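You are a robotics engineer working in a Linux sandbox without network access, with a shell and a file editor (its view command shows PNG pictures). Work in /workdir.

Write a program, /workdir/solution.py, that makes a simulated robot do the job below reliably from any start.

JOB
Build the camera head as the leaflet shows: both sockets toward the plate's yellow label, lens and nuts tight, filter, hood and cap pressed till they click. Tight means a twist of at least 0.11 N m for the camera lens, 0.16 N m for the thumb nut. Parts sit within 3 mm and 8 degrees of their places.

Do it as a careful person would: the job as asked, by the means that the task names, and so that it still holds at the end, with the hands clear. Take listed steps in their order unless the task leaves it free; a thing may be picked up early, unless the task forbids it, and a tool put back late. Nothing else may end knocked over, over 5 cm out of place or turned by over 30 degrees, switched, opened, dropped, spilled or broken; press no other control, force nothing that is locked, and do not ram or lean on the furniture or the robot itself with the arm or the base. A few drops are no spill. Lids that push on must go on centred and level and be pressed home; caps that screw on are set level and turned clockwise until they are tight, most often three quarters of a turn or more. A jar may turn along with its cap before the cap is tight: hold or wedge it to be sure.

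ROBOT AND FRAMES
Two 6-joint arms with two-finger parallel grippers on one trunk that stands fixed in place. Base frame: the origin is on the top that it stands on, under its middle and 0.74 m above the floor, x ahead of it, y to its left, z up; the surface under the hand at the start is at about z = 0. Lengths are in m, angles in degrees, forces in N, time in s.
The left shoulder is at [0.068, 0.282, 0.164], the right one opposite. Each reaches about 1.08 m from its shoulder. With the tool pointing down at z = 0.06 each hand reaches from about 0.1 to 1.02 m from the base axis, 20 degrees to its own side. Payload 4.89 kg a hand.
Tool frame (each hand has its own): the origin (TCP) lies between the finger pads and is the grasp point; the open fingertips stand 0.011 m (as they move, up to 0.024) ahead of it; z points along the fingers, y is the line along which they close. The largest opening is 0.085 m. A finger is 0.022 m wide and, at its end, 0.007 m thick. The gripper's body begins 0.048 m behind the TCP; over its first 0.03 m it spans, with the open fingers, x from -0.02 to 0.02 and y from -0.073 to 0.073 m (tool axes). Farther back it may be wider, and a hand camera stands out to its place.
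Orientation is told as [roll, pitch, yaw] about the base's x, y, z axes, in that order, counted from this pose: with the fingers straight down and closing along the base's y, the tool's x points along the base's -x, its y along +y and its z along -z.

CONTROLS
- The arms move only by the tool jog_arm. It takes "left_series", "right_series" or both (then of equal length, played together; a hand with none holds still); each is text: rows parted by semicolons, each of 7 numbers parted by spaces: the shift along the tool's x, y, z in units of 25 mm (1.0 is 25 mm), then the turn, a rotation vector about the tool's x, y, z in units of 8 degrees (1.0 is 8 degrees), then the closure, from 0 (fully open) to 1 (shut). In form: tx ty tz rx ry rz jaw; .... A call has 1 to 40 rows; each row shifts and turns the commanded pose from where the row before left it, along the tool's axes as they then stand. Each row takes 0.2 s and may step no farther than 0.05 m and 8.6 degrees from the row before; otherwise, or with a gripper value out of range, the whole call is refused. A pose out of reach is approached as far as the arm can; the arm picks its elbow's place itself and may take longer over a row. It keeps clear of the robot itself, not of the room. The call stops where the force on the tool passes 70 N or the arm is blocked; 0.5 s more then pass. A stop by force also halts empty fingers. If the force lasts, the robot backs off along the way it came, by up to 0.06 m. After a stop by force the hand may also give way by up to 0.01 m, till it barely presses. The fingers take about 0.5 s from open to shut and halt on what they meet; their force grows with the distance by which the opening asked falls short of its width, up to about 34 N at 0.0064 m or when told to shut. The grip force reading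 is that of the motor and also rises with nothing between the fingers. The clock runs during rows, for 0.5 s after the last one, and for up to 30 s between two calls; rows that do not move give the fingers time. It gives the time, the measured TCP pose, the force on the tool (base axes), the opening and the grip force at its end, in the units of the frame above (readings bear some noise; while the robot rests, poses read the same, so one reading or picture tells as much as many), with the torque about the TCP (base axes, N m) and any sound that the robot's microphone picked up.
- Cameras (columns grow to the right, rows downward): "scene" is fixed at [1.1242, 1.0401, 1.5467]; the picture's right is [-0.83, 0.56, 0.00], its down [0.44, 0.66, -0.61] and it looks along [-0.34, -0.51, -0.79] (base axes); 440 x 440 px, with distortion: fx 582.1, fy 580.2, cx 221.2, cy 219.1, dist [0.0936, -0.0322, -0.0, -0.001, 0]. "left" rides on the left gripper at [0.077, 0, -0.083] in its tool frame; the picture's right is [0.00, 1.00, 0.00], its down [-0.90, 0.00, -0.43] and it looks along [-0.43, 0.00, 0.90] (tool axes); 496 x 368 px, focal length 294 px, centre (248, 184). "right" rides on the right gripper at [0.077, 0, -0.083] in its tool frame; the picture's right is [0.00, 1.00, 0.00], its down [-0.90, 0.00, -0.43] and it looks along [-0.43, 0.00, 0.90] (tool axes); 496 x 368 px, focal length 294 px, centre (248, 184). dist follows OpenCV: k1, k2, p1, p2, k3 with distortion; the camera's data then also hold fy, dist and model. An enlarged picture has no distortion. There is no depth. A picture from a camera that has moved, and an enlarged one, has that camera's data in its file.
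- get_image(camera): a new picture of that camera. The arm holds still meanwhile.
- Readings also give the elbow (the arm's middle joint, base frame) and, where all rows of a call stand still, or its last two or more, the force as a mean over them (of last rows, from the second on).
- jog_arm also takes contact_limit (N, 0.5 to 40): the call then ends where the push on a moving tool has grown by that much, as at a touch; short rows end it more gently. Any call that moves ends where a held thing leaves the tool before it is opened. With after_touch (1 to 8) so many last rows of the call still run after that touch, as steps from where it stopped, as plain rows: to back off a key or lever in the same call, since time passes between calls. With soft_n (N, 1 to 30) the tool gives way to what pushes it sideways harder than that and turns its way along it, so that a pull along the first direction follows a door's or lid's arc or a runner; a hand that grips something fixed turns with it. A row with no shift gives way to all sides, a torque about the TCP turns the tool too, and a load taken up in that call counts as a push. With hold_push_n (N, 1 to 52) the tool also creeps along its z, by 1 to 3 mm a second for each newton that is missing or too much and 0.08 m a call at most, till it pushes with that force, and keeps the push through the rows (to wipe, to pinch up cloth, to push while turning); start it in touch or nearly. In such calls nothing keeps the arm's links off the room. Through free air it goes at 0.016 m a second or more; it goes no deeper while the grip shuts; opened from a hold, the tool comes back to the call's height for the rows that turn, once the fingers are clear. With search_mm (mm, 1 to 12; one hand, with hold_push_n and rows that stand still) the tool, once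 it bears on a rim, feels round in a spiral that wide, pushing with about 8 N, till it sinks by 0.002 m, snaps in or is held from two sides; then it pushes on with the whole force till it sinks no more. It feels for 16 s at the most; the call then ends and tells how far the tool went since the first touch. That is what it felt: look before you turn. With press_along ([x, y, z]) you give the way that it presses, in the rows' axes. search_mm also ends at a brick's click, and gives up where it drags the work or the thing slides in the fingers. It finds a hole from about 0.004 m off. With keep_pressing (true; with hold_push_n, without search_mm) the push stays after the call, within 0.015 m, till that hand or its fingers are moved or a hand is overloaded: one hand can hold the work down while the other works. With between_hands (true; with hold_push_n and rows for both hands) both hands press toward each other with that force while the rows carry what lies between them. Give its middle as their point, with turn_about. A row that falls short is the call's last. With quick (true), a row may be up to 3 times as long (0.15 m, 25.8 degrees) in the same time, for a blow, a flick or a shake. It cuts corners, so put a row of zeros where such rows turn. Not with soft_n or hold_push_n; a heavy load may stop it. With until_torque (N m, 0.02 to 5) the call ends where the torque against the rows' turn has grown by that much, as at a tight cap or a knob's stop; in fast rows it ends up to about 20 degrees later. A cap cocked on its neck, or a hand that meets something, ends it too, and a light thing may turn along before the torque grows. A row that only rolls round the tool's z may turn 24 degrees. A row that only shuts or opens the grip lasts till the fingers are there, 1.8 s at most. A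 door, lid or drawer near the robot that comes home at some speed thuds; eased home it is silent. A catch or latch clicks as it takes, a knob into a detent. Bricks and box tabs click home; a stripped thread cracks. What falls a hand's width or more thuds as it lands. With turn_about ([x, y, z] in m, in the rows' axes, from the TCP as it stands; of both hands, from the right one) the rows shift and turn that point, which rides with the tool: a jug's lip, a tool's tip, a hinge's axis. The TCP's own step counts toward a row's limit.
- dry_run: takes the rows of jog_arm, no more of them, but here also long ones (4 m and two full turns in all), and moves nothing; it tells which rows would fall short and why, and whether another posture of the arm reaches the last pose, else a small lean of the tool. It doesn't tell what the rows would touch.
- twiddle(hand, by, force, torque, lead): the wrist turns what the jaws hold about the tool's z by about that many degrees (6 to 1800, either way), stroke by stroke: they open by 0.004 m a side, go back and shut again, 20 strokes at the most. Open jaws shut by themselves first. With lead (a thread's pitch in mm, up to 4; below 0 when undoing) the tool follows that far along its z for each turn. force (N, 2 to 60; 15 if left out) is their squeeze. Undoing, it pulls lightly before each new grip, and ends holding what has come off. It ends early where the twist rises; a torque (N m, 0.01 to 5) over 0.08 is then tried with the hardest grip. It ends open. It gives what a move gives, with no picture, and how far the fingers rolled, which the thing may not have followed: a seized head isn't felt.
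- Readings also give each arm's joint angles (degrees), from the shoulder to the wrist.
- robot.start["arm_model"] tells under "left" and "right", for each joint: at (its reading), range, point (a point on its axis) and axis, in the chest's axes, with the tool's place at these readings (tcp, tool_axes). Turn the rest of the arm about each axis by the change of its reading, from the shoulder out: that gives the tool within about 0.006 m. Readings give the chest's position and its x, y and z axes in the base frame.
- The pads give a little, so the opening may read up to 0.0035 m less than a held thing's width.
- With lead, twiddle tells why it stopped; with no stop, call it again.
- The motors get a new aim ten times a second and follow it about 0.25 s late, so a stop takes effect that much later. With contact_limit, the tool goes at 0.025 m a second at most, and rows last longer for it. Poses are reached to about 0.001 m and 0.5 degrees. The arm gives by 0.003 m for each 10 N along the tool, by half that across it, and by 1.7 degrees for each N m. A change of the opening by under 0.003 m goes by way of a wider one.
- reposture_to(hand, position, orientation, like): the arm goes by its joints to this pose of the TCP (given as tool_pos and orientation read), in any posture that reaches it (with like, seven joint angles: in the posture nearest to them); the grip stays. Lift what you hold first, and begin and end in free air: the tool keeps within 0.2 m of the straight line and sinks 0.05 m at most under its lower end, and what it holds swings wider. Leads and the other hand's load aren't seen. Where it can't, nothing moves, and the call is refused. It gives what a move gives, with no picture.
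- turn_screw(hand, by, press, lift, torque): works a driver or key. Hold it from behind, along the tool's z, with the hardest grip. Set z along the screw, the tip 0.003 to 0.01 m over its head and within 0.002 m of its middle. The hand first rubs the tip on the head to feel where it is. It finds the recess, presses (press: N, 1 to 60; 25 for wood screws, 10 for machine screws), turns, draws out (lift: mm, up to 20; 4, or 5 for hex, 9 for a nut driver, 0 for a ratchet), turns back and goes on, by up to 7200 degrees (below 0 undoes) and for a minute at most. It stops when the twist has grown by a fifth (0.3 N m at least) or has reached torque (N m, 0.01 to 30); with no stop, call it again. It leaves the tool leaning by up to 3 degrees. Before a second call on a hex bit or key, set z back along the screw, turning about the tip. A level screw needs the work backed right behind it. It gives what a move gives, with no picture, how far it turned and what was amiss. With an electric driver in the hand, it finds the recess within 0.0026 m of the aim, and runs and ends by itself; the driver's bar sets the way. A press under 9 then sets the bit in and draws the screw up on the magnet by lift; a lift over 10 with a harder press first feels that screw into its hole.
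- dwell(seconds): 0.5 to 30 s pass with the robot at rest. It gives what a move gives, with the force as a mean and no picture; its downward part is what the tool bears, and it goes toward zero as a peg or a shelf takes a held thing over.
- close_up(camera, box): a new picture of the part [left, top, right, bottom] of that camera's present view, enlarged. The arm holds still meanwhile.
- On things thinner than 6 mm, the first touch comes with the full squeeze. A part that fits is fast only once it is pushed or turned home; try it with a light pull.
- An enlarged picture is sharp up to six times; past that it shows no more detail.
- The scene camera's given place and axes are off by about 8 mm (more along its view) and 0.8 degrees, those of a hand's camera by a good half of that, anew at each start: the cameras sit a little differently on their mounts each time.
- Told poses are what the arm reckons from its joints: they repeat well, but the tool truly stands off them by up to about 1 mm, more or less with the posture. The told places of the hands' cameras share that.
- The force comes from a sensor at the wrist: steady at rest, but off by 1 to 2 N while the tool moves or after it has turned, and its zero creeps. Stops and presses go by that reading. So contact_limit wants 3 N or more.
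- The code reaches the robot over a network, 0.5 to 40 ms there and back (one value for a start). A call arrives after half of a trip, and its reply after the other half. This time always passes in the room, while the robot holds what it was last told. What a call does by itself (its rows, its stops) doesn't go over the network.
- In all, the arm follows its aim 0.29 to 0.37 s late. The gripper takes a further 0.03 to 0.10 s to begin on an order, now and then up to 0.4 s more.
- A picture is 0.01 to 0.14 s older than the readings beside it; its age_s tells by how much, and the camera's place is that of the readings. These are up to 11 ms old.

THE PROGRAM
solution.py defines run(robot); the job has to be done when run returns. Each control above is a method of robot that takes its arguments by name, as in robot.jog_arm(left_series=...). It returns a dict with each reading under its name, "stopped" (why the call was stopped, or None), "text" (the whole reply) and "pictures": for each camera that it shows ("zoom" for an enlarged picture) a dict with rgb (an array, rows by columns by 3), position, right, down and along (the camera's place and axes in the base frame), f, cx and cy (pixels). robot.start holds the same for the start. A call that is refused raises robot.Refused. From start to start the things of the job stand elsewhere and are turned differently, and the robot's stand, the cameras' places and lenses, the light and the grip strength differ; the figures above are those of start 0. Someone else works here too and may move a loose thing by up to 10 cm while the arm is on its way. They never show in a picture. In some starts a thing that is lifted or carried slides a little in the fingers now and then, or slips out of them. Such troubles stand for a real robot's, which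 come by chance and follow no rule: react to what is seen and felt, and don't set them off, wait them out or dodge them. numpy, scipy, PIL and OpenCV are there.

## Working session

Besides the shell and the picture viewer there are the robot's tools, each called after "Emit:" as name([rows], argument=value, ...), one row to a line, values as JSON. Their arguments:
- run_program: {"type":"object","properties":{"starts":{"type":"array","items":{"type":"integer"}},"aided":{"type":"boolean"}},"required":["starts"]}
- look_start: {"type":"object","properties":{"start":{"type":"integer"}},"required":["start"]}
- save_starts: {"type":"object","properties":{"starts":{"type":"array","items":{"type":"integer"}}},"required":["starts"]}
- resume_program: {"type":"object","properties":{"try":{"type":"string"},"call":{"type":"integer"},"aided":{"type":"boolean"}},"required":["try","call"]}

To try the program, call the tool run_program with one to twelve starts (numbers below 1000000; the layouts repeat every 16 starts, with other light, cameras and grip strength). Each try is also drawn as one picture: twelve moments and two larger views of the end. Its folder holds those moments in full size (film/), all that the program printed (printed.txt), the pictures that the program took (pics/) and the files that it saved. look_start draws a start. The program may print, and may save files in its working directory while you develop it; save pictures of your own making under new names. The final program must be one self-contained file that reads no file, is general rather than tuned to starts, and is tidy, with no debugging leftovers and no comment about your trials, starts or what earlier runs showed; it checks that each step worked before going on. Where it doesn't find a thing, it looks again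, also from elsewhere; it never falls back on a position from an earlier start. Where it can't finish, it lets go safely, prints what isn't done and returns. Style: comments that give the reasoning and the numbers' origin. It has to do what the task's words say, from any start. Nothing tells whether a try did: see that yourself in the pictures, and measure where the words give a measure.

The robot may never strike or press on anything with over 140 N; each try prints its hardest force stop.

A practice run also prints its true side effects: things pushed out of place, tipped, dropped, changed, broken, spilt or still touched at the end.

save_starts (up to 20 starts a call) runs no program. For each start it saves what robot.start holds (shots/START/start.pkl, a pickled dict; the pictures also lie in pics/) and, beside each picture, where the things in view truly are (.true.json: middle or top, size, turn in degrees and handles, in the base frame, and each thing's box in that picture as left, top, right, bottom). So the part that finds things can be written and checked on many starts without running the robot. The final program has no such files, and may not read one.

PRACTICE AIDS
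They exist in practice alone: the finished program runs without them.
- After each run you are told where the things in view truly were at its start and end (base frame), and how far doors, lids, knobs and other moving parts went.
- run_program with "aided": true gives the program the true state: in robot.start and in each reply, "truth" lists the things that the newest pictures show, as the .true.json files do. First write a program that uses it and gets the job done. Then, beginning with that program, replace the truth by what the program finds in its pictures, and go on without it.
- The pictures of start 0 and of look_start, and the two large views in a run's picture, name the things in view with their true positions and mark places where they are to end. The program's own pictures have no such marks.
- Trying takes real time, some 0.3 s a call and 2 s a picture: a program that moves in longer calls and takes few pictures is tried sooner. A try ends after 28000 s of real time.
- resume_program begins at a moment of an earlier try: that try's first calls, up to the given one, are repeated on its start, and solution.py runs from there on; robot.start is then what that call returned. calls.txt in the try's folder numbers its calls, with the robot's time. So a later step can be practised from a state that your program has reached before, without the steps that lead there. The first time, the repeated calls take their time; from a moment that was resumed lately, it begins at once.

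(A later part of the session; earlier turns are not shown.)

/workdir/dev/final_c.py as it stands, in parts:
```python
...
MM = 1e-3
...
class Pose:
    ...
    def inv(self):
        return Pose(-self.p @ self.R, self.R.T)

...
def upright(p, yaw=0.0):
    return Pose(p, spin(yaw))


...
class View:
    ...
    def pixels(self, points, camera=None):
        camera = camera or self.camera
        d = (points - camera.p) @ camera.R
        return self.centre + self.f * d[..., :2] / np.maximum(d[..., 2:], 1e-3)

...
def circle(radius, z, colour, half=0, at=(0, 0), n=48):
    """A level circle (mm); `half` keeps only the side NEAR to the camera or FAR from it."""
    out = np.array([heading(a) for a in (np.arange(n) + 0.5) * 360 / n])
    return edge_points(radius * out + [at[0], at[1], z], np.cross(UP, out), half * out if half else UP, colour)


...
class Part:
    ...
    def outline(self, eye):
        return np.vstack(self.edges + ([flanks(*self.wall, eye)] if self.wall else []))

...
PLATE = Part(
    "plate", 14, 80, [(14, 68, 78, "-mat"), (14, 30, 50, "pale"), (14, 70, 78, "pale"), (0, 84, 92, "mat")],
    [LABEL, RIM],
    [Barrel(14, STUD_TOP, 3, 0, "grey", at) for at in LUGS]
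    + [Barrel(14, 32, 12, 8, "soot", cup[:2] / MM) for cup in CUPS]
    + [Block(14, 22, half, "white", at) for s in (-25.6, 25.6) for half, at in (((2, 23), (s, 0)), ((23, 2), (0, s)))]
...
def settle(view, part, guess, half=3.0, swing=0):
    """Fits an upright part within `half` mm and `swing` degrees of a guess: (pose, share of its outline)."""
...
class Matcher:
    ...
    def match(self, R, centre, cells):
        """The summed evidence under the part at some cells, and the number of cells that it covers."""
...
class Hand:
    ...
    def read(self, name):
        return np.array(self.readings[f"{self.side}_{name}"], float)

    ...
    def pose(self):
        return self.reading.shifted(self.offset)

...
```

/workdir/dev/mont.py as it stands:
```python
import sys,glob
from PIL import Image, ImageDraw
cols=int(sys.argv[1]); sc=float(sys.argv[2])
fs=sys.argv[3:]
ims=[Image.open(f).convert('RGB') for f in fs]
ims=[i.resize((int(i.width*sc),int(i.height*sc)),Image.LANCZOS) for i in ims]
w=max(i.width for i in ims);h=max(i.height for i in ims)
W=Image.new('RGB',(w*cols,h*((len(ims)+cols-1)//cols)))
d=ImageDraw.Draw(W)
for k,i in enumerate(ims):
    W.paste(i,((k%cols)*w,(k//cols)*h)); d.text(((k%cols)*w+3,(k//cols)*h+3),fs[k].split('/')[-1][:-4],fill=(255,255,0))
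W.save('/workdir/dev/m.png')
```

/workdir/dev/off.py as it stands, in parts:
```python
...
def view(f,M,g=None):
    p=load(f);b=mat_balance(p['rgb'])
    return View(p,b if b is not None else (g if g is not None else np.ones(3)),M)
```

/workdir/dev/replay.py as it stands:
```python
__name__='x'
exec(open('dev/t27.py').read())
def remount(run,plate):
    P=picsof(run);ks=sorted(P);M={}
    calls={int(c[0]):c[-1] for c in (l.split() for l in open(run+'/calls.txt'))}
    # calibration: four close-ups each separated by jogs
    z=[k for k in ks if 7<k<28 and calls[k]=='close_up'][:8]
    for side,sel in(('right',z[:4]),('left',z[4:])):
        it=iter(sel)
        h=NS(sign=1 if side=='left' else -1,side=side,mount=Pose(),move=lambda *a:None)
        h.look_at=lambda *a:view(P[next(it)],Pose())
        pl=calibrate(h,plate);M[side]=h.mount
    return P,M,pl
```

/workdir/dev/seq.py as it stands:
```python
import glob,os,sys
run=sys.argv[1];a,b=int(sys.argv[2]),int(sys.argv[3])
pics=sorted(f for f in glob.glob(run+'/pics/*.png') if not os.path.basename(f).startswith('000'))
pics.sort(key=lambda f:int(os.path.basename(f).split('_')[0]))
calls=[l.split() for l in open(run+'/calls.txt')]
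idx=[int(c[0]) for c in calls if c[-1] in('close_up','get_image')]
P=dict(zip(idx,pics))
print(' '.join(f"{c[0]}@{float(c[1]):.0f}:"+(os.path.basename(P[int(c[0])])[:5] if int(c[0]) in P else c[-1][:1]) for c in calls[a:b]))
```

```bash
cd /workdir && python3 dev/seq.py runs/049_start624 100 200; for s in 622 630 635 629; do echo; echo $s; python3 dev/seq.py runs/049_start$s 55 340 | fold -w 4000; done | cut -c1-3600 > dev/seqs.txt
```

```text
101@255:121_z 102@256:j 103@258:j 104@260:j 105@260:126_z 106@265:j 107@266:128_z 108@267:j 109@267:130_z 110@268:j 111@271:j 112@272:j 113@274:j 114@275:j 115@275:137_z 116@275:138_z 117@281:j 118@285:j 119@285:141_z 120@288:j 121@288:143_z 122@289:j 123@291:j 124@293:j 125@293:148_z 126@296:j 127@296:150_z 128@299:j 129@303:j 130@304:j 131@307:j 132@311:j 133@316:j 134@316:158_z 135@319:j 136@319:160_r 137@324:j 138@327:j 139@328:164_l 140@331:j 141@335:j 142@335:167_r 143@338:j 144@343:j 145@343:170_z 146@346:j 147@346:173_z 148@354:j 149@354:175_z 150@370:j 151@370:178_z 152@374:j 153@374:180_z 154@381:j 155@381:182_z 156@393:j 157@397:j 158@397:186_z 159@401:j 160@401:188_z 161@404:j 162@404:190_z 163@420:j 164@421:j 165@421:194_z 166@427:j 167@427:196_z 168@431:j 169@431:198_z 170@444:j 171@444:201_z 172@448:j 173@448:203_z 174@454:j 175@454:205_z 176@465:j 177@469:j 178@469:209_z 179@473:j 180@473:211_z 181@476:j 182@476:213_z 183@490:j 184@490:215_z 185@494:j 186@494:218_z 187@497:j 188@497:220_z 189@510:j 190@510:222_z 191@514:j 192@514:224_z 193@520:j 194@520:227_z 195@535:j 196@535:229_z 197@538:j 198@538:231_z 199@541:j 200@541:233_z
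```

```bash
cd /workdir && export OMP_NUM_THREADS=1 OPENBLAS_NUM_THREADS=1 && cat > dev/t36.py <<'EOF'
exec(open('dev/replay.py').read())
run='runs/049_start624';P,M,pl=remount(run,upright([.511,.132,0],1))
po,sh=settle(view(P[119],M['left']),PLATE,upright([.511,.131,0],-1),4.5,45);po=upright(po.p*[1,1,0],po.yaw);print(po.p,po.yaw,sh)
v=view(P[127],M['right']);p2,s2=settle(v,PLATE,po);print((p2.p-po.p)/MM,p2.yaw,s2)
im=cv2.resize(np.clip(v.image,0,255).astype(np.uint8),None,fx=2,fy=2)
for pose,c in((po,(0,0,255)),(p2,(255,0,255))):
    for u,w in (v.pixels(pose(PLATE.outline(pose.inv()(v.camera.p))[:,:3]))+.5)*2: cv2.circle(im,(int(u),int(w)),2,c,-1)
Image.fromarray(im).save('dev/m.png')
W=[]
for f in sorted(glob.glob('runs/0[234]*/log.txt')):
    if int(f[5:8])<25: continue
    for l in open(f):
        m=re.match(r'\[(\d+) (\S+)\] (plate|watch) <(\[.*?\]) r(\[.*?\])> (\S+)',l)
        if m and m[3]=='plate': p=np.array(eval(m[4]))
        elif m: W.append((np.linalg.norm(np.array(eval(m[4]))-p),float(m[6])))
W=np.array(W);print(len(W),np.percentile(W[:,0],[50,90,99,100]),np.percentile(W[:,1],[0,1,10,50]))
EOF
python3 dev/t36.py
```

```text
[ 0.51106353  0.1335576  -0.        ] -1.0413053451112784 0.9230769230769231
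[-3.30847002 -4.82890365 -0.03563648] -0.9800321293589089 0.7142857142857143
337 [1.52643375 3.40058544 4.54532727 8.33606622] [0.   0.28 0.38 0.65]
```

View /workdir/dev/m.png

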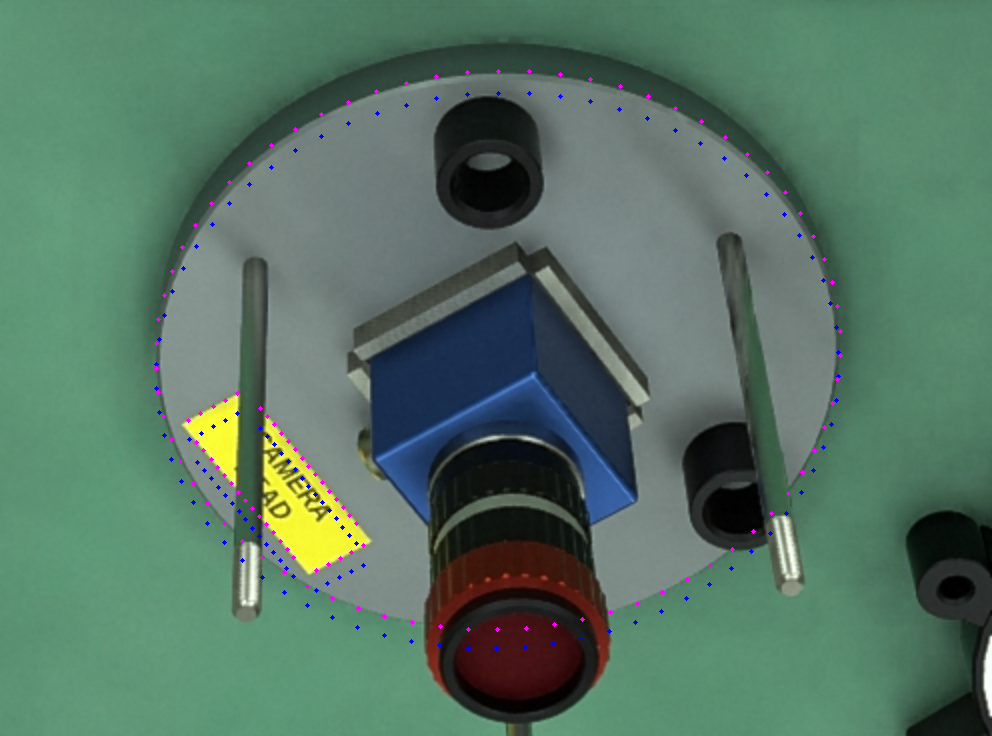

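```bash
cd /workdir && python3 - <<'EOF'
import glob,os
def load(run):
    pics=sorted(f for f in glob.glob(run+'/pics/*.png') if not os.path.basename(f).startswith('000'))
    pics.sort(key=lambda f:int(os.path.basename(f).split('_')[0]))
    calls=[l.split() for l in open(run+'/calls.txt')]
    idx=[int(c[0]) for c in calls if c[-1] in('close_up','get_image')]
    return dict(zip(idx,pics)),calls
out=[]
import re
for run in ['runs/049_start622','runs/049_start630','runs/049_start635','runs/045_start608','runs/047_start620','runs/049_start628']:
    P,calls=load(run)
    s=''.join({'close_up':'c','get_image':'g','jog_arm':'j'}.get(c[-1],'t') for c in calls)
    for m in re.finditer(r'cjjjcjj',s):
        k=m.start()+1
        if float(calls[k+4][1])-float(calls[k+3][1])<1.6 and k>50:
            print(run,k,s[k-3:k+14]); out+= [P[k],P[k+4]]
os.system('python3 dev/mont.py 4 0.65 '+' '.join(out[:16]))
EOF
```

```text
runs/049_start622 78 cjcjjjcjjjcjgjgjc
runs/049_start630 105 cjcjjjcjjjcjgjgjc
runs/049_start635 244 cjcjjjcjjjcjjgjjg
runs/045_start608 222 cjcjjjcjjjgjjgjcj
runs/047_start620 305 cjcjjjcjjjgjjgjcj
runs/049_start628 308 cjcjjjcjjjcjjgjjg
```

View /workdir/dev/m.png

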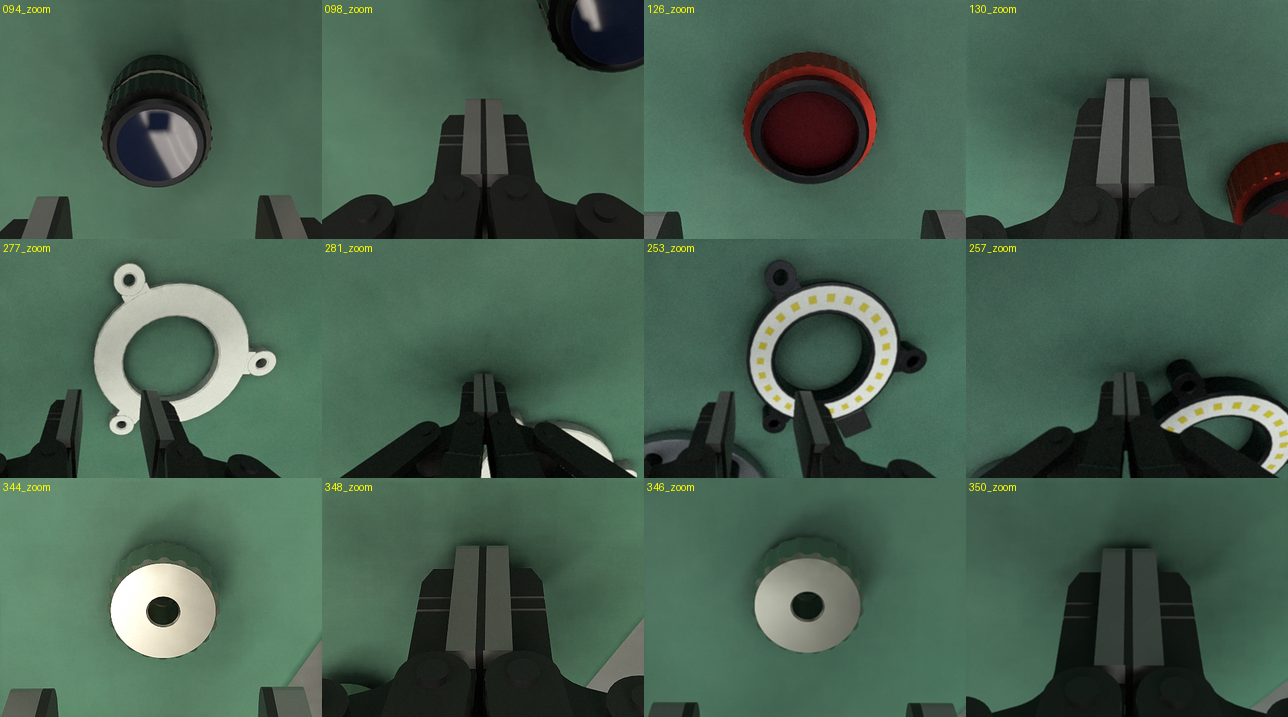

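```bash
cd /workdir && ls dev src && grep -n "watch_plate" -r src && cat dev/final.sh dev/ed.py && wc -l solution.py
```

```text
dev:
build.sh
cam.pkl
dbg.py
det1.py
det2.py
det3.py
det4.py
drops.py
ed.py
final.sh
final_045.py
final_b.py
final_c.py
geo1.py
geo2.py
geo3.py
geo4.py
geo5.py
geo6.py
geo7.py
geo8.py
ih1.py
layouts.py
leaf.pkl
leaves.py
lib0.py
loc.pkl
m.png
m1.png
m2.png
mont.py
off.py
pic.py
plate14.json
replay.py
seq.py
seqs.txt
shots.py
t1.py
t10.py
t11.py
t12.py
t13.py
t14.py
t15.py
t16.py
t17.py
t18.py
t19.py
t2.py
t20.py
t21.py
t22.py
t23.py
t24.py
t25.py
t26.py
t27.py
t28.py
t3.py
t30.py
t31.py
t32.py
t33.py
t34.py
t35.py
t36.py
t4.py
t5.py
t6.py
t7.py
t8.py
t9.py
vis0.py
x1.py
x10.py
x11.py
x12.py
x13.py
x14.py
x15.py
x16.py
x17.py
x18.py
x19.py
x2.py
x20.py
x21.py
x22.py
x3.py
x4.py
x5.py
x6.py
x7.py
x8.py
x9.py
xh.py
xlib.py

src:
0_head.py
a2_solids.py
a_vision.py
b2_locate.py
b_parts.py
c_hand.py
d_cal.py
e2_leaflet.py
e_grip.py
f_job.py
src/f_job.py:208:    def watch_plate(self, hand):
src/f_job.py:552:        self.watch_plate(hand)
#!/bin/bash
cd /workdir; cat src/0_head.py src/a_vision.py src/a2_solids.py src/b_parts.py src/b2_locate.py src/c_hand.py src/d_cal.py src/e_grip.py src/e2_leaflet.py src/f_job.py | grep -v '^ *log(' > solution.py; python3 -c "exec(open('/workdir/solution.py').read())"; date
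def sub(f,a,b,n=1):
    s=open('src/'+f).read(); assert s.count(a)>=1,(f,a); open('src/'+f,'w').write(s.replace(a,b) if n==0 else s.replace(a,b,n))
def cut(f,a,b,new):
    s=open('src/'+f).read(); i=s.index(a); j=s.index(b,i); open('src/'+f,'w').write(s[:i]+new+s[j:])
1907 solution.py
```

```bash
cd /workdir && cat src/f_job.py
```

```text
# ---------------------------------------------------------------- the bench

SURE = 0.6                # quality of a sighting: true parts reach 0.7 or more, look-alikes about 0.5
TOUCH = 5.0               # N: clear of the sensor's 2 N, and half of what pushes a part through the fingers
TRAVEL = 0.2              # m: at this height the empty fingers pass 30 mm over the finished head
BETWEEN = 0.1             # m: the y that parts the two hands' halves of the mat
TABLE_END = 0.7           # m: the x of the table's far edge
NUDGE = 30.0              # mm that an arm may shift the leaflet to reach a part beside it,
MOST_NUDGE = 45.0         # and where there is no other way to it; the job allows 50


@dataclass(eq=False)
class Thing:
    part: Part
    pose: Pose = None         # where it stands upright; None while that is unknown
    seen: np.ndarray = None   # where it was when it got lost
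    fitted: bool = False

    def lose(self, where):
        self.pose, self.seen = None, where


class Bench:
    """What is known of the table, and how the hands get about on it, look round and carry things."""

    def __init__(self, robot):
        readings = dict(robot.start)
        self.left, self.right = Hand(robot, "left", readings), Hand(robot, "right", readings)
        self.plate = Thing(PLATE)
        self.things = [Thing(part) for part, _ in STEPS]
        self.leaflet = self.leaflet_home = None          # its pose now, and before the arms came near it
        self.rack = []                                   # as posts
        self.surveyor = None                             # the hand that measured the plate last
        self.load = self.held = self.carrier = None      # the thing in a hand, its pose there, that hand
        self.least_opening = 0                           # mm; under it the load has left its grip
        self.failed = []                                 # tool poses at which a grip came to nothing

    # ------------------------------------------------------------ getting about

    def known(self, but=None):
        return [t for t in (self.plate, *self.things) if t.pose is not None and t not in (but, self.load)]

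    def posts(self, but=None):
        """All that stands on the table, as upright cylinders (x, y, radius, bottom, top; mm)."""
        posts = [(x, y, solid.radius, z + solid.z0, z + solid.z1) for thing in self.known(but)
                 for solid in thing.part.solids if solid.z1 > solid.z0
                 for x, y, z in [thing.pose(np.r_[solid.at, 0] * MM) / MM]]
        return np.array(posts + self.rack)

    def distances(self, points, posts):
        """How far (mm) each point is from each post and, in the last column, from the leaflet."""
        x, y, z = points.T[..., None] / MM
        beside = np.hypot(x - posts[:, 0], y - posts[:, 1]) - posts[:, 2]
        return np.column_stack([np.maximum(beside, np.maximum(z - posts[:, 4], posts[:, 3] - z)),
                                leaflet_distance(self.leaflet, points)])

    def gaps(self, hand, pose, opening, posts):
        """The gap (mm) between a hand at a pose and each obstacle."""
        return np.minimum(self.distances(pose(hull(opening)), posts).min(0),
                          self.distances(hand.housings(pose), posts).min(0) - HOUSING / MM)

    def spares_leaflet(self, hand, pose, limit=NUDGE):
        return nudge(self.leaflet_home, hand, pose) < limit

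    def bother(self, hand, pose):
        """A cost, like crowding(), for any touch of the upper arm on the leaflet; steep past NUDGE."""
        past = nudge(self.leaflet_home, hand, pose) - NUDGE
        return max(0, 3 + nudge(self.leaflet, hand, pose)) / 4 + (30 + 3 * past if past > 0 else 0)

    def viewing(self, hand, pose, point):
        """A viewing pose, leaned about the point that it looks at as far as keeps the arm off the leaflet."""
        best = np.inf, None
        for degrees, bearing in grid(span(0, 40, 5), span(0, 315, 45)):
            if degrees < best[0]:
                leaned = Pose(point, turn(heading(bearing) * np.radians(degrees))) @ Pose(-point) @ pose
                if hand.reaches(leaned):
                    best = min(best, (degrees + 8 * self.bother(hand, leaned), leaned), key=lambda option: option[0])
        return best[1]

    def other(self, hand):
        return self.right if hand is self.left else self.left

    def nearer(self, place):
        return self.left if place[1] > BETWEEN else self.right

    def travel(self, hand, goal, jaw=None):
        """Up, across and down; a load passes 20 mm over the studs and the hood."""
        level, here = TRAVEL, hand.pose
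        if hand is self.carrier:
            points = self.held(cloud(self.load.part, 3)[0])
            hangs = -min((points @ pose.R[2]).min() for pose in (here, goal))
            level = max((max(STUD_TOP, self.load.part.entry) + 20) * MM + hangs, 0.17)
        path = [pose.shifted(UP * max(0, level - pose.p[2])) for pose in (here, goal)]
        stopped = hand.move(*path, goal, step=0.03, jaw=jaw)
        self.check_load()
        if stopped:
            raise Setback(f"the {hand.side} arm was stopped: {stopped}")
        hand.mend_aim()

    def park(self, hand):
        """High over the leaflet's end: out of the other arm's way, turned inward, with the plate in view."""
        rest = tool([0.3, 0.25 * hand.sign, 0.6], -35 if hand is self.left else 55)
        if np.linalg.norm(hand.pose.p - rest.p) > 0.01:
            self.travel(hand, rest, jaw=0)

    def use(self, hand):
        self.park(self.other(hand))
        return hand

    def overlooks(self, first):
        """Takes the hands in turn to one place after another, and yields each with a wide view from there."""
        for x, aside, z in ((0.49, 0.33, 0.5), (0.6, 0.12, 0.42), (0.42, 0.2, 0.42), (0.42, 0.48, 0.42)):
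            for hand in (first, self.other(first)):
                y = BETWEEN + aside * hand.sign
                self.travel(self.use(hand), self.viewing(hand, vantage(x, y, z), np.array([x, y, 0])), jaw=0)
                yield hand, hand.look()

    # ------------------------------------------------------------ the first look round

    def prepare(self):
        self.leaflet_home = self.view_leaflet()
        self.find_plate()
        for hand in (self.right, self.left):
            for _ in range(3):
                self.travel(self.use(hand), tool(self.plate.pose.p + [0, 0.07 * hand.sign, TRAVEL]), jaw=0)
                plate = calibrate(hand, self.plate.pose)
                if plate is not None:
                    break
                self.find_plate()
            else:
                raise Setback(f"the {hand.side} camera's pictures do not agree on the plate")
            self.plate.pose = plate
        self.leaflet_home = self.view_leaflet()      # once more, now that the camera's true place is known
        for hand, view in self.overlooks(self.right):      # a fingertip may hide a part in the first views
            hand.overview = hand.overview or view
            self.spot_parts(hand, view)
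            if self.left.overview and all(thing.pose for thing in self.things):
                break
        tubes = sorted((t.pose.p[:2] / MM for t in self.known() if t.part is TUBE), key=lambda place: place[1])
        if tubes:       # their rack is a bar 36 mm wide with a short peg for each
            bar = [tubes[0] + t * (tubes[-1] - tubes[0]) for t in span(-0.1, 1.1, 0.1)]
            self.rack = [(*place, 3.5, 0, 32) for place in tubes] + [(*place, 20, 0, TUBE.stand) for place in bar]

    def spot_parts(self, hand, view):
        """Seeks the parts that stand upright in a wide view, and proves each in a close one."""
        # The nuts have no colour to tell them by, so they come last, when all else is accounted for.
        for part in sorted({part for part, _ in STEPS}, key=lambda part: (part is NUT, -part.radius, part.name)):
            lost = [t for t in self.things if t.part is part and t.pose is None]
            under = view.camera.p * [1, 1, 0] + part.stand * MM * UP
            around = np.array([(part.radius + 25) * MM * heading(a) for a in range(0, 360, 10)])
            tries = len(lost) + 3
            for score, place in search(view, part.zones, under, (0.25, 0.4), max(1, part.radius / 25) * MM):
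                free = all(np.linalg.norm((t.pose.p - place)[:2]) / MM > 0.7 * t.part.radius + part.radius
                           for t in self.known())
                on_mat = view.sample("mat", place * [1, 1, 0] + around).mean() > 0.35
                if lost and tries and score > 0.55 and free and on_mat:
                    tries -= 1
                    pose, quality = sight(hand.look_at(part, upright(place), 40), part, place, 0.015)
                    log("spot", part.name, score, pose, quality)
                    if quality > SURE:
                        lost.pop(0).pose = pose

    def view_leaflet(self):
        """Measures the leaflet with the camera turned back toward the robot and the upper arm steep."""
        for hand, y in ((self.right, 0), (self.left, 0.15), (self.right, -0.1)):
            self.travel(self.use(hand), tool([0.45, y, 0.42], -165 * hand.sign), jaw=0)
            pose, share = sight_leaflet(hand.look())
            log("leaflet", pose, share)
            if share > 0.6:
                self.leaflet = pose
                return pose
        raise Setback("the leaflet is nowhere to be seen")

    # ------------------------------------------------------------ the plate

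    def find_plate(self):
        for hand, view in self.overlooks(self.right):
            for _, place in search(view, PLATE.zones, view.camera.p * [1, 1, 0], (0.25, 0.4), 3 * MM)[:2]:
                pose, quality = sight(hand.look_at(PLATE, upright(place), 40), PLATE, place, 0.015)
                log("find plate", pose, quality)
                if quality > 0.45:
                    return self.move_plate(pose)
        raise Setback("the plate is nowhere to be seen")

    def move_plate(self, pose):
        pose = upright(pose.p * [1, 1, 0], pose.yaw)
        for thing in self.things:
            if thing.fitted:
                thing.pose = pose @ self.plate.pose.inv() @ thing.pose
        self.plate.pose = pose

    def view_plate(self, hand):
        """Measures the plate from beside the label, where no fitted part hides it."""
        for _ in range(3):
            plate = self.plate.pose
            self.travel(self.use(hand), tool(plate([0.06, 0, TRAVEL + 0.02]), plate.yaw - 90 * hand.sign), jaw=0)
            # The plate lies loose, so it turns along a little when a thread comes tight.
            pose, share = settle(hand.look_at(PLATE, plate, 10), PLATE, plate, half=4.5, swing=45)
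            log("plate", pose, share)
            if share > 0.35:      # the finished head leaves half of the outline in sight
                self.surveyor = hand
                return self.move_plate(pose)
            self.find_plate()
        raise Setback("the plate cannot be measured")

    def watch_plate(self, hand):
        """The resting hand checks that nobody has moved the plate while `hand` was on its way."""
        view = self.other(hand).look_at(PLATE, self.plate.pose, 10)
        pose, share = settle(view, PLATE, self.plate.pose)
        log("watch", pose, share)
        if share < 0.12 or np.linalg.norm(pose.p - self.plate.pose.p) > 5 * MM:
            self.surveyor = None
            raise Setback("the plate is not where it was")

    # ------------------------------------------------------------ lost parts

    def hide_things(self, view, things):
        hide(view, np.vstack([thing.pose(cloud(thing.part, 3)[0]) for thing in things]), 2.4)

    def mask(self, view, things):
        """The view with these things, the leaflet and the hand's own fingers left out."""
        self.hide_things(view, things)
        y, up = grid(fill(-HALF_SHEET, HALF_SHEET, 8), fill(0, 1, 0.03)).T
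        for top in (0, SHEET_TOP):      # the stand's floor and the sheet
            hide(view, self.leaflet(np.column_stack([-4 - SHEET_BACK * up, y, top * up]) * MM), 7)
        fingers = hull(85)[(np.abs(hull(85)[:, 1]) > 0.04) & (hull(85)[:, 2] > -0.05)]
        hide(view, (view.told @ HAND_CAMERA.inv())(fingers), 6)
        return view

    def examine(self, part, place):
        """Looks at a place from three sides for a part in any pose: (pose, quality)."""
        hand, posts = self.use(self.nearer(place)), self.posts()
        inward = (self.plate.pose.p - place) * [1, 1, 0]
        poses = [self.viewing(hand, tool(place - back * heading(yaw) + UP * (TRAVEL - place[2] / 2), yaw), place)
                 for yaw in range(0, 360, 20) for back in (0.07, 0, -0.07)]
        poses = [pose for pose in poses
                 if pose and self.spares_leaflet(hand, pose) and self.gaps(hand, pose, 85, posts).min() > 12]

        def merit(pose):
            """Far from the eyes already chosen, but not where the head may block the view."""
            eye = pose(HAND_CAMERA.p)
            across = max(0, (eye - place) @ inward / (inward @ inward + 1e-6)) * (np.linalg.norm(inward) < 0.13)
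            return min(np.linalg.norm(eye - other) for other in eyes) - 0.1 * across

        eyes, chosen, views = [place + 0.27 * UP], [], []
        while poses and len(chosen) < 3:
            chosen.append(max(poses, key=merit))
            eyes = [pose(HAND_CAMERA.p) for pose in chosen]
        # On top of the head the part is seen against the fitted ones, so only its own kind is masked there.
        things = [t for t in self.known() if place[2] < 0.05 or t.part is part or t is self.plate]
        for pose in sorted(chosen, key=hand.wrist):
            self.travel(hand, pose, jaw=0)
            views.append(self.mask(hand.look(place, part.size + 60), things))
        found = locate(views, part, place) if views else (None, 0)
        log("examine", part.name, place / MM, *found)
        return found

    def find(self, thing):
        """The pose of a lost thing, however it lies."""
        part, seen = thing.part, self.plate.pose.p if thing.seen is None else thing.seen
        best, tried, doubtful = (None, SURE - 0.1), [], []
        circles = [(*self.plate.pose.p[:2] / MM, PLATE.radius)] + [post[:3] for post in self.rack]
        self.view_leaflet()
        for n, (_, view) in enumerate(self.overlooks(self.nearer(seen))):
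            # Plate and rack look like parts themselves, so they wait till both hands have searched the open mat.
            places, more = suspects(self.mask(view, self.known()), part, seen, circles)
            doubtful = sorted(doubtful + more, key=lambda place: np.linalg.norm(place - seen))
            if n == 1 and self.things[0].fitted:      # it may also have come to rest on the head
                top = max(t.pose.p[2] + t.part.height * MM for t in self.things if t.fitted)
                doubtful += [self.plate.pose(at + top * UP) for at in [MIDDLE] + [0.75 * stud for stud in STUDS]]
< truncated lines 273-436 >
...e, part.width + GAP, posts).min() > 10:
                    return pose

    def put_down(self, goal):
        """Sets the load on the mat by touch, with the tool at about this pose."""
        hand = self.carrier
        self.travel(hand, goal.shifted(0.03 * UP))
        hand.move(goal.shifted(-0.008 * UP), step=0.002, contact_limit=TOUCH - 1)
        self.let_go()
        self.rise(hand)

    def unload(self):
        """Sets the load down as it hangs."""
        self.check_load()
        hand, part = self.carrier, self.load.part
        R = (hand.pose @ self.held).R
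        rest = Pose(-UP * (cloud(part, 3)[0] @ R[2]).min(), R)
        room = self.room(hand, part, rest, self.held.inv(), hand.pose.p)
        if room is None:
            raise Setback(f"there is no room to set the {part.name} down")
        self.put_down(room)


# ---------------------------------------------------------------- the job

PITCH = 1.0               # mm a turn, of both threads
TRIES = 6                 # for each step


class Job(Bench):
    def seats(self, part, spot):
        """The poses in which a part may sit: any turn if it is round, else as its symmetry allows."""
        return [self.plate.pose @ upright(spot + part.seat * MM * UP, yaw)
                for yaw in np.arange(0, 360, part.period if part.marks else 5)]

    def ease(self, hand, pose, part, posts):
        """How good a tool pose is: room round the hand counts most, then the shorter turn of the wrist."""
        if not hand.reaches(pose):
            return -np.inf
        return -(crowding(self.gaps(hand, pose, part.width + GAP, posts)) + self.bother(hand, pose)
                 + abs(hand.wrist(pose) - hand.wrist(hand.pose)) / 200)

    def posts_round(self, spot):
        """The posts but for those on a seat's own axis, which pass between the fingers."""
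        posts = self.posts()
        return posts[np.linalg.norm(posts[:, :2] - self.plate.pose(spot)[:2] / MM, axis=1) > 5]

    def fetch(self, thing, spot):
        """Takes an upright thing in the grip that suits both where it stands and where it goes."""
        part = thing.part
        hand = self.use(self.nearer(thing.pose.p))
        if hand is not self.surveyor:       # the two arms' frames differ by up to 1 mm, more than some seats allow
            self.view_plate(hand)
        opening, posts = part.width + GAP, self.posts(but=thing)

        def merit(grip):
            ease = self.ease(hand, thing.pose @ grip, part, posts)
            if part.marks:      # its turn in the fingers decides how the hand must stand over the plate
                around = self.posts_round(spot)
                ease += max(self.ease(hand, seat @ grip, part, around) for seat in self.seats(part, spot))
            return ease

        grip, known = max(grips(part), key=merit), thing.pose
        log("fetch", part.name, thing.pose, "yaw", tool_yaw(thing.pose @ grip), "merit", merit(grip), "clear", self.gaps(hand, thing.pose @ grip, opening, posts).min())
        self.travel(hand, (known @ grip).shifted(0.06 * UP), jaw=closure(opening))
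        thing.lose(known.p)
        pose, quality = sight(hand.look_at(part, known), part, known.p, 0.01, known.yaw)
        log("sight", pose, quality)
        if quality < SURE - 0.1:
            raise Setback(f"the {part.name} is not where it was")
        if abs(wrap(pose.yaw - known.yaw)) > 45:      # from afar, two of the camera's sides may be hidden
            thing.pose = pose
            raise Setback(f"the {part.name} is turned otherwise than it seemed")
        goal = pose @ grip if part.marks else upright(pose.p, known.yaw) @ grip
        hand.move(goal.shifted((part.height - part.tips + 12) * MM * UP), step=0.02)
        if hand.move(goal, step=0.004, contact_limit=TOUCH):
            raise Setback(f"the fingers met something over the {part.name}")
        hand.still(2, jaw=SHUT)
        pose, share = settle(hand.look_at(part, pose), part, pose)
        log("gripped", pose, share)
        if abs(hand.opening - part.width) > 3 or share < 0.25:
            hand.still(jaw=closure(opening))
            raise Setback(f"the {part.name} did not come between the fingers")
        self.take(hand, thing, hand.pose.inv() @ pose)
        return hand

    def look_at_load(self):
        self.check_load()
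        held = measure_hold(self.carrier, self.load.part, self.held)
        if held is None:
            raise Setback(f"the {self.load.part.name} lies askew in the fingers")
        self.held = held

    def foot(self):
        """The height of the load's foot, in mm."""
        return (self.carrier.pose @ self.held).p[2] / MM

    def insert(self, hand, spot):
        """Brings the load onto its seat, or onto the start of its thread or catch. Returns the seat."""
        part, posts = self.load.part, self.posts_round(spot)

        def merit(seat):
            pose = seat @ self.held.inv()
            if part.torque:     # the first stroke must be long enough to catch the thread
                return -abs(hand.wrist(pose) - (WRIST_END - 15))
            return self.ease(hand, pose, part, posts)

        seat = max(self.seats(part, spot), key=merit)
        if part.marks and self.gaps(hand, seat @ self.held.inv(), part.width + GAP, posts).min() < 1:
            raise Setback(f"the {part.name} must be taken anew, as in this grip the hand would meet a stud")
        log("insert", part.name, seat, "yaw", tool_yaw(seat @ self.held.inv()), "merit", merit(seat), "clear", self.gaps(hand, seat @ self.held.inv(), part.width + GAP, posts).min())

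        def over(foot, aside=MIDDLE):
            return (seat @ self.held.inv()).shifted((foot - part.seat) * MM * UP + aside)

        self.travel(hand, over(max(STUD_TOP, part.entry) + 20))
        self.watch_plate(hand)
        hand.move(over(part.entry + 18), step=0.02)
        # Should it land on the rim, it tries the aim once more and then six places 1.2 mm round it.
        for aside in [MIDDLE, MIDDLE] + [1.2 * MM * heading(a) for a in (0, 180, 60, 240, 120, 300)]:
            self.look_at_load()
            hand.mend_aim()
            hand.move(over(part.entry + 5, aside), step=0.004)
            if self.lower(hand, over, aside):
                return seat
            hand.move(over(part.entry + 12), step=0.006)
        self.surveyor = None
        raise Setback(f"the {part.name} does not go onto its seat")

    def lower(self, hand, over, aside):
        """Lowers the load by touch; tells whether it went in."""
        part = self.load.part
        past_rim = max(part.seat - 2, part.entry - 8)
        stopped = hand.move(over(past_rim, aside), step=0.002, contact_limit=TOUCH)
        self.check_load()
        log("lower", self.foot())
        if part.torque:
            self.look_at_load()
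            return bool(stopped) and self.foot() < part.entry + 2
        if part.rim:      # a harder push through the grip would pry at the catches below; press() does the rest
            return self.clicked() or self.foot() < part.entry - 2
        # Once past the rim the seat guides it; the hand yields to a sideways push by the arm's 0.15 mm a newton.
        for _ in range(4):
            if stopped:
                if self.foot() > part.seat + 1.5:
                    self.look_at_load()
                if self.foot() < part.seat + 1.5:
                    return True
                if self.foot() > part.entry - 2:
                    return False
                aside = aside + 0.15 * MM * hand.read("ft_force") * [1, 1, 0]
            if self.foot() > part.seat + 12:
                stopped = hand.move(over(part.seat + 6, aside), step=0.005, contact_limit=TOUCH + 2)
                if stopped:
                    continue
            stopped = hand.move(over(part.seat - 2, aside), step=0.002, contact_limit=TOUCH + 2) or "at the end"
            self.check_load()
            log("lowered", self.foot())
        return self.foot() < part.seat + 3

    def start_thread(self, hand, seat):
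        """Catches the thread with one long stroke round the part's own axis, pressing about 2 N."""
        start, axis = hand.aim.shifted(hand.offset), Pose(seat.p)
        stroke = hand.wrist(start) + WRIST_END - 10
        hand.move(*[(axis @ upright(MIDDLE, -a) @ axis.inv() @ start).shifted(-(0.6 + PITCH * a / 360) * MM * UP)
                    for a in np.linspace(0, stroke, int(stroke / 7.8) + 2)[1:]])
        self.check_load()

    def tighten(self, hand, part, foot):
        """Lets twiddle run a part down whose foot is at a point on its thread, and pull it tight."""
        goal = tool(foot + (part.tips + tip_ahead(part.width)) * MM * UP, tool_yaw(hand.pose))
        if hand.move(goal, step=0.004, contact_limit=2 * TOUCH):
            raise Setback(f"the fingers met something over the {part.name}")
        torque = 1.33 * part.torque       # a third more than asked allows for the sensor
        for _ in range(3):
            stopped = hand.call("twiddle", hand=hand.side, by=1200, force=20, torque=torque, lead=PITCH)["stopped"]
            hand.jaw, hand.aim = closure(hand.opening), hand.reading
            if stopped:
                break
        if "torque asked" not in (stopped or ""):
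            raise Setback(f"the {part.name} did not come tight: {stopped}")

    def clicked(self):
        """Whether this step's catch has taken, and those under it still hold."""
        return self.left.catches + self.right.catches > sum(t.fitted for t in self.things if t.part.rim)

    def press(self, hand, part, seat):
        """Presses on the part's rim with both fingertips until it clicks.

        The stiffest catch, the cap's, takes about 11 N, and the weaker ones under it may let go from
        15 N on. So the force grows in small steps, set by depth: arm and head give 0.5 mm a newton.
        """
        pose = tool(seat.p + (part.height + tip_ahead(part.rim)) * MM * UP, tool_yaw(hand.pose))
        hand.move(pose.shifted(0.02 * UP), step=0.02)
        hand.still(jaw=closure(part.rim))
        hand.move(pose.shifted(0.008 * UP), step=0.006)
        for force in (6, 10, 12, 14, 16, 20, 26):
            hand.move(pose.shifted((1 - 0.5 * force) * MM * UP), step=0.002, contact_limit=force + TOUCH)
            log("press", force, (hand.pose.p - pose.p) / MM, self.clicked())
            hand.move(pose.shifted(0.004 * UP), step=0.003)      # held off centre, a catch takes only when let go
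            if self.clicked():
                break

    def sitting(self, hand, part, spot):
        """Looks whether a part sits on its seat's axis, at whatever height: its pose, or None."""
        self.view_plate(hand)
        seat = self.seats(part, spot)[0]
        view = hand.look_at(part, seat)
        guess = seat
        for shifts in (grid([0], [0], span(-3, 20, 0.5)), grid(*[span(-1.5, 1.5, 0.5)] * 2, [0])):      # height, play
            poses = [guess.shifted(shift * MM) for shift in shifts]
            guess = poses[scan(view, part.outline, poses, 0.5).argmax()]
        spread = (0.4, 0.4, 2, 0.3, 0.3, 2 if part.marks else 0.01)
        pose, share = fit_pose([view], part.outline, guess, spread, (1, 0.5, 0.4))
        if part is CAMERA and socket_sign(view, pose) <= 0:
            share = 0
        log("sitting", part.name, (pose.p - seat.p) / MM, wrap(pose.yaw - seat.yaw), share)
        needed = 0.4 if part in (LASER, HOOD) else 0.55       # cup and ring light hide much of these two
        return pose if share > needed and np.linalg.norm((pose.p - seat.p)[:2]) < 2.5 * MM else None

    def fit(self, thing, spot):
        """One try at a step; it takes the thing up from wherever the last try left it."""
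        part, hand, pose = thing.part, self.surveyor or self.right, None
        if thing.pose and not self.takes(part, thing.pose):      # a leaning grip must first bring it nearer
            thing.lose(thing.pose.p)
        if thing.pose is None and thing.seen is not None:      # the plate may have shifted, or the thing be on its seat
            self.view_plate(hand)
            if np.linalg.norm((thing.seen - self.plate.pose(spot))[:2]) < 0.06:
                pose = self.sitting(hand, part, spot)
        if pose is None:
            if thing.pose is None:
                self.stand_up(thing)
            hand = self.fetch(thing, spot)
            pose = self.insert(hand, spot)
            if part.torque:
                self.start_thread(hand, pose)
                pose = pose.shifted((min(self.foot(), part.entry - 1) - part.seat) * MM * UP)
            self.let_go()
        elif part.torque or part.rim:
            grip = max(grips(part), key=lambda grip: self.ease(hand, pose @ grip, part, self.posts_round(spot)))
            self.travel(hand, (pose @ grip).shifted(0.04 * UP), jaw=closure(part.width + GAP))
        if part.torque:
            self.tighten(hand, part, pose.p)
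        if part.rim and not self.clicked():
            self.press(hand, part, self.seats(part, spot)[0])
        self.rise(hand)
        pose = self.sitting(hand, part, spot)
        seat = self.seats(part, spot)[0]
        if pose is None:
            raise Setback(f"the {part.name} is not on its seat")
        if part.rim and not self.clicked():
            thing.pose = pose
            raise Setback(f"the {part.name} did not click, or a catch under it has let go")
        if pose.p[2] - seat.p[2] > 2.5 * MM or part.marks and abs(wrap(pose.yaw - seat.yaw)) > 20:
            thing.pose = None if part.torque or part.rim else pose      # a loose part is lifted and set anew
            raise Setback(f"the {part.name} does not sit right")
        thing.pose, thing.fitted = seat, True

    def clear_hands(self):
        """Sets down what is held and takes both hands away; a slip on the way only empties the hand sooner."""
        for _ in range(3):
            try:
                if self.load:
                    self.unload()
                for hand in sorted((self.left, self.right), key=lambda hand: hand.pose.p[2]):
                    self.park(hand)
                return
            except Setback as setback:
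                print(f"While clearing the hands, {setback}.")

    def build(self):
        self.prepare()
        for number, (thing, (_, spot)) in enumerate(zip(self.things, STEPS), 1):
            for _ in range(TRIES):
                try:
                    self.fit(thing, spot)
                    break
                except Setback as setback:
                    log("SETBACK", setback)
                    print(f"Step {number}: {setback}.")
                    self.clear_hands()
            else:
                raise Setback(f"step {number} failed {TRIES} times")


def run(robot):
    job = Job(robot)
    try:
        job.build()
        print("The camera head is built.")
    except Setback as setback:
        print(f"Gave up: {setback}. Not fitted: {', '.join(t.part.name for t in job.things if not t.fitted)}.")
    job.clear_hands()
```

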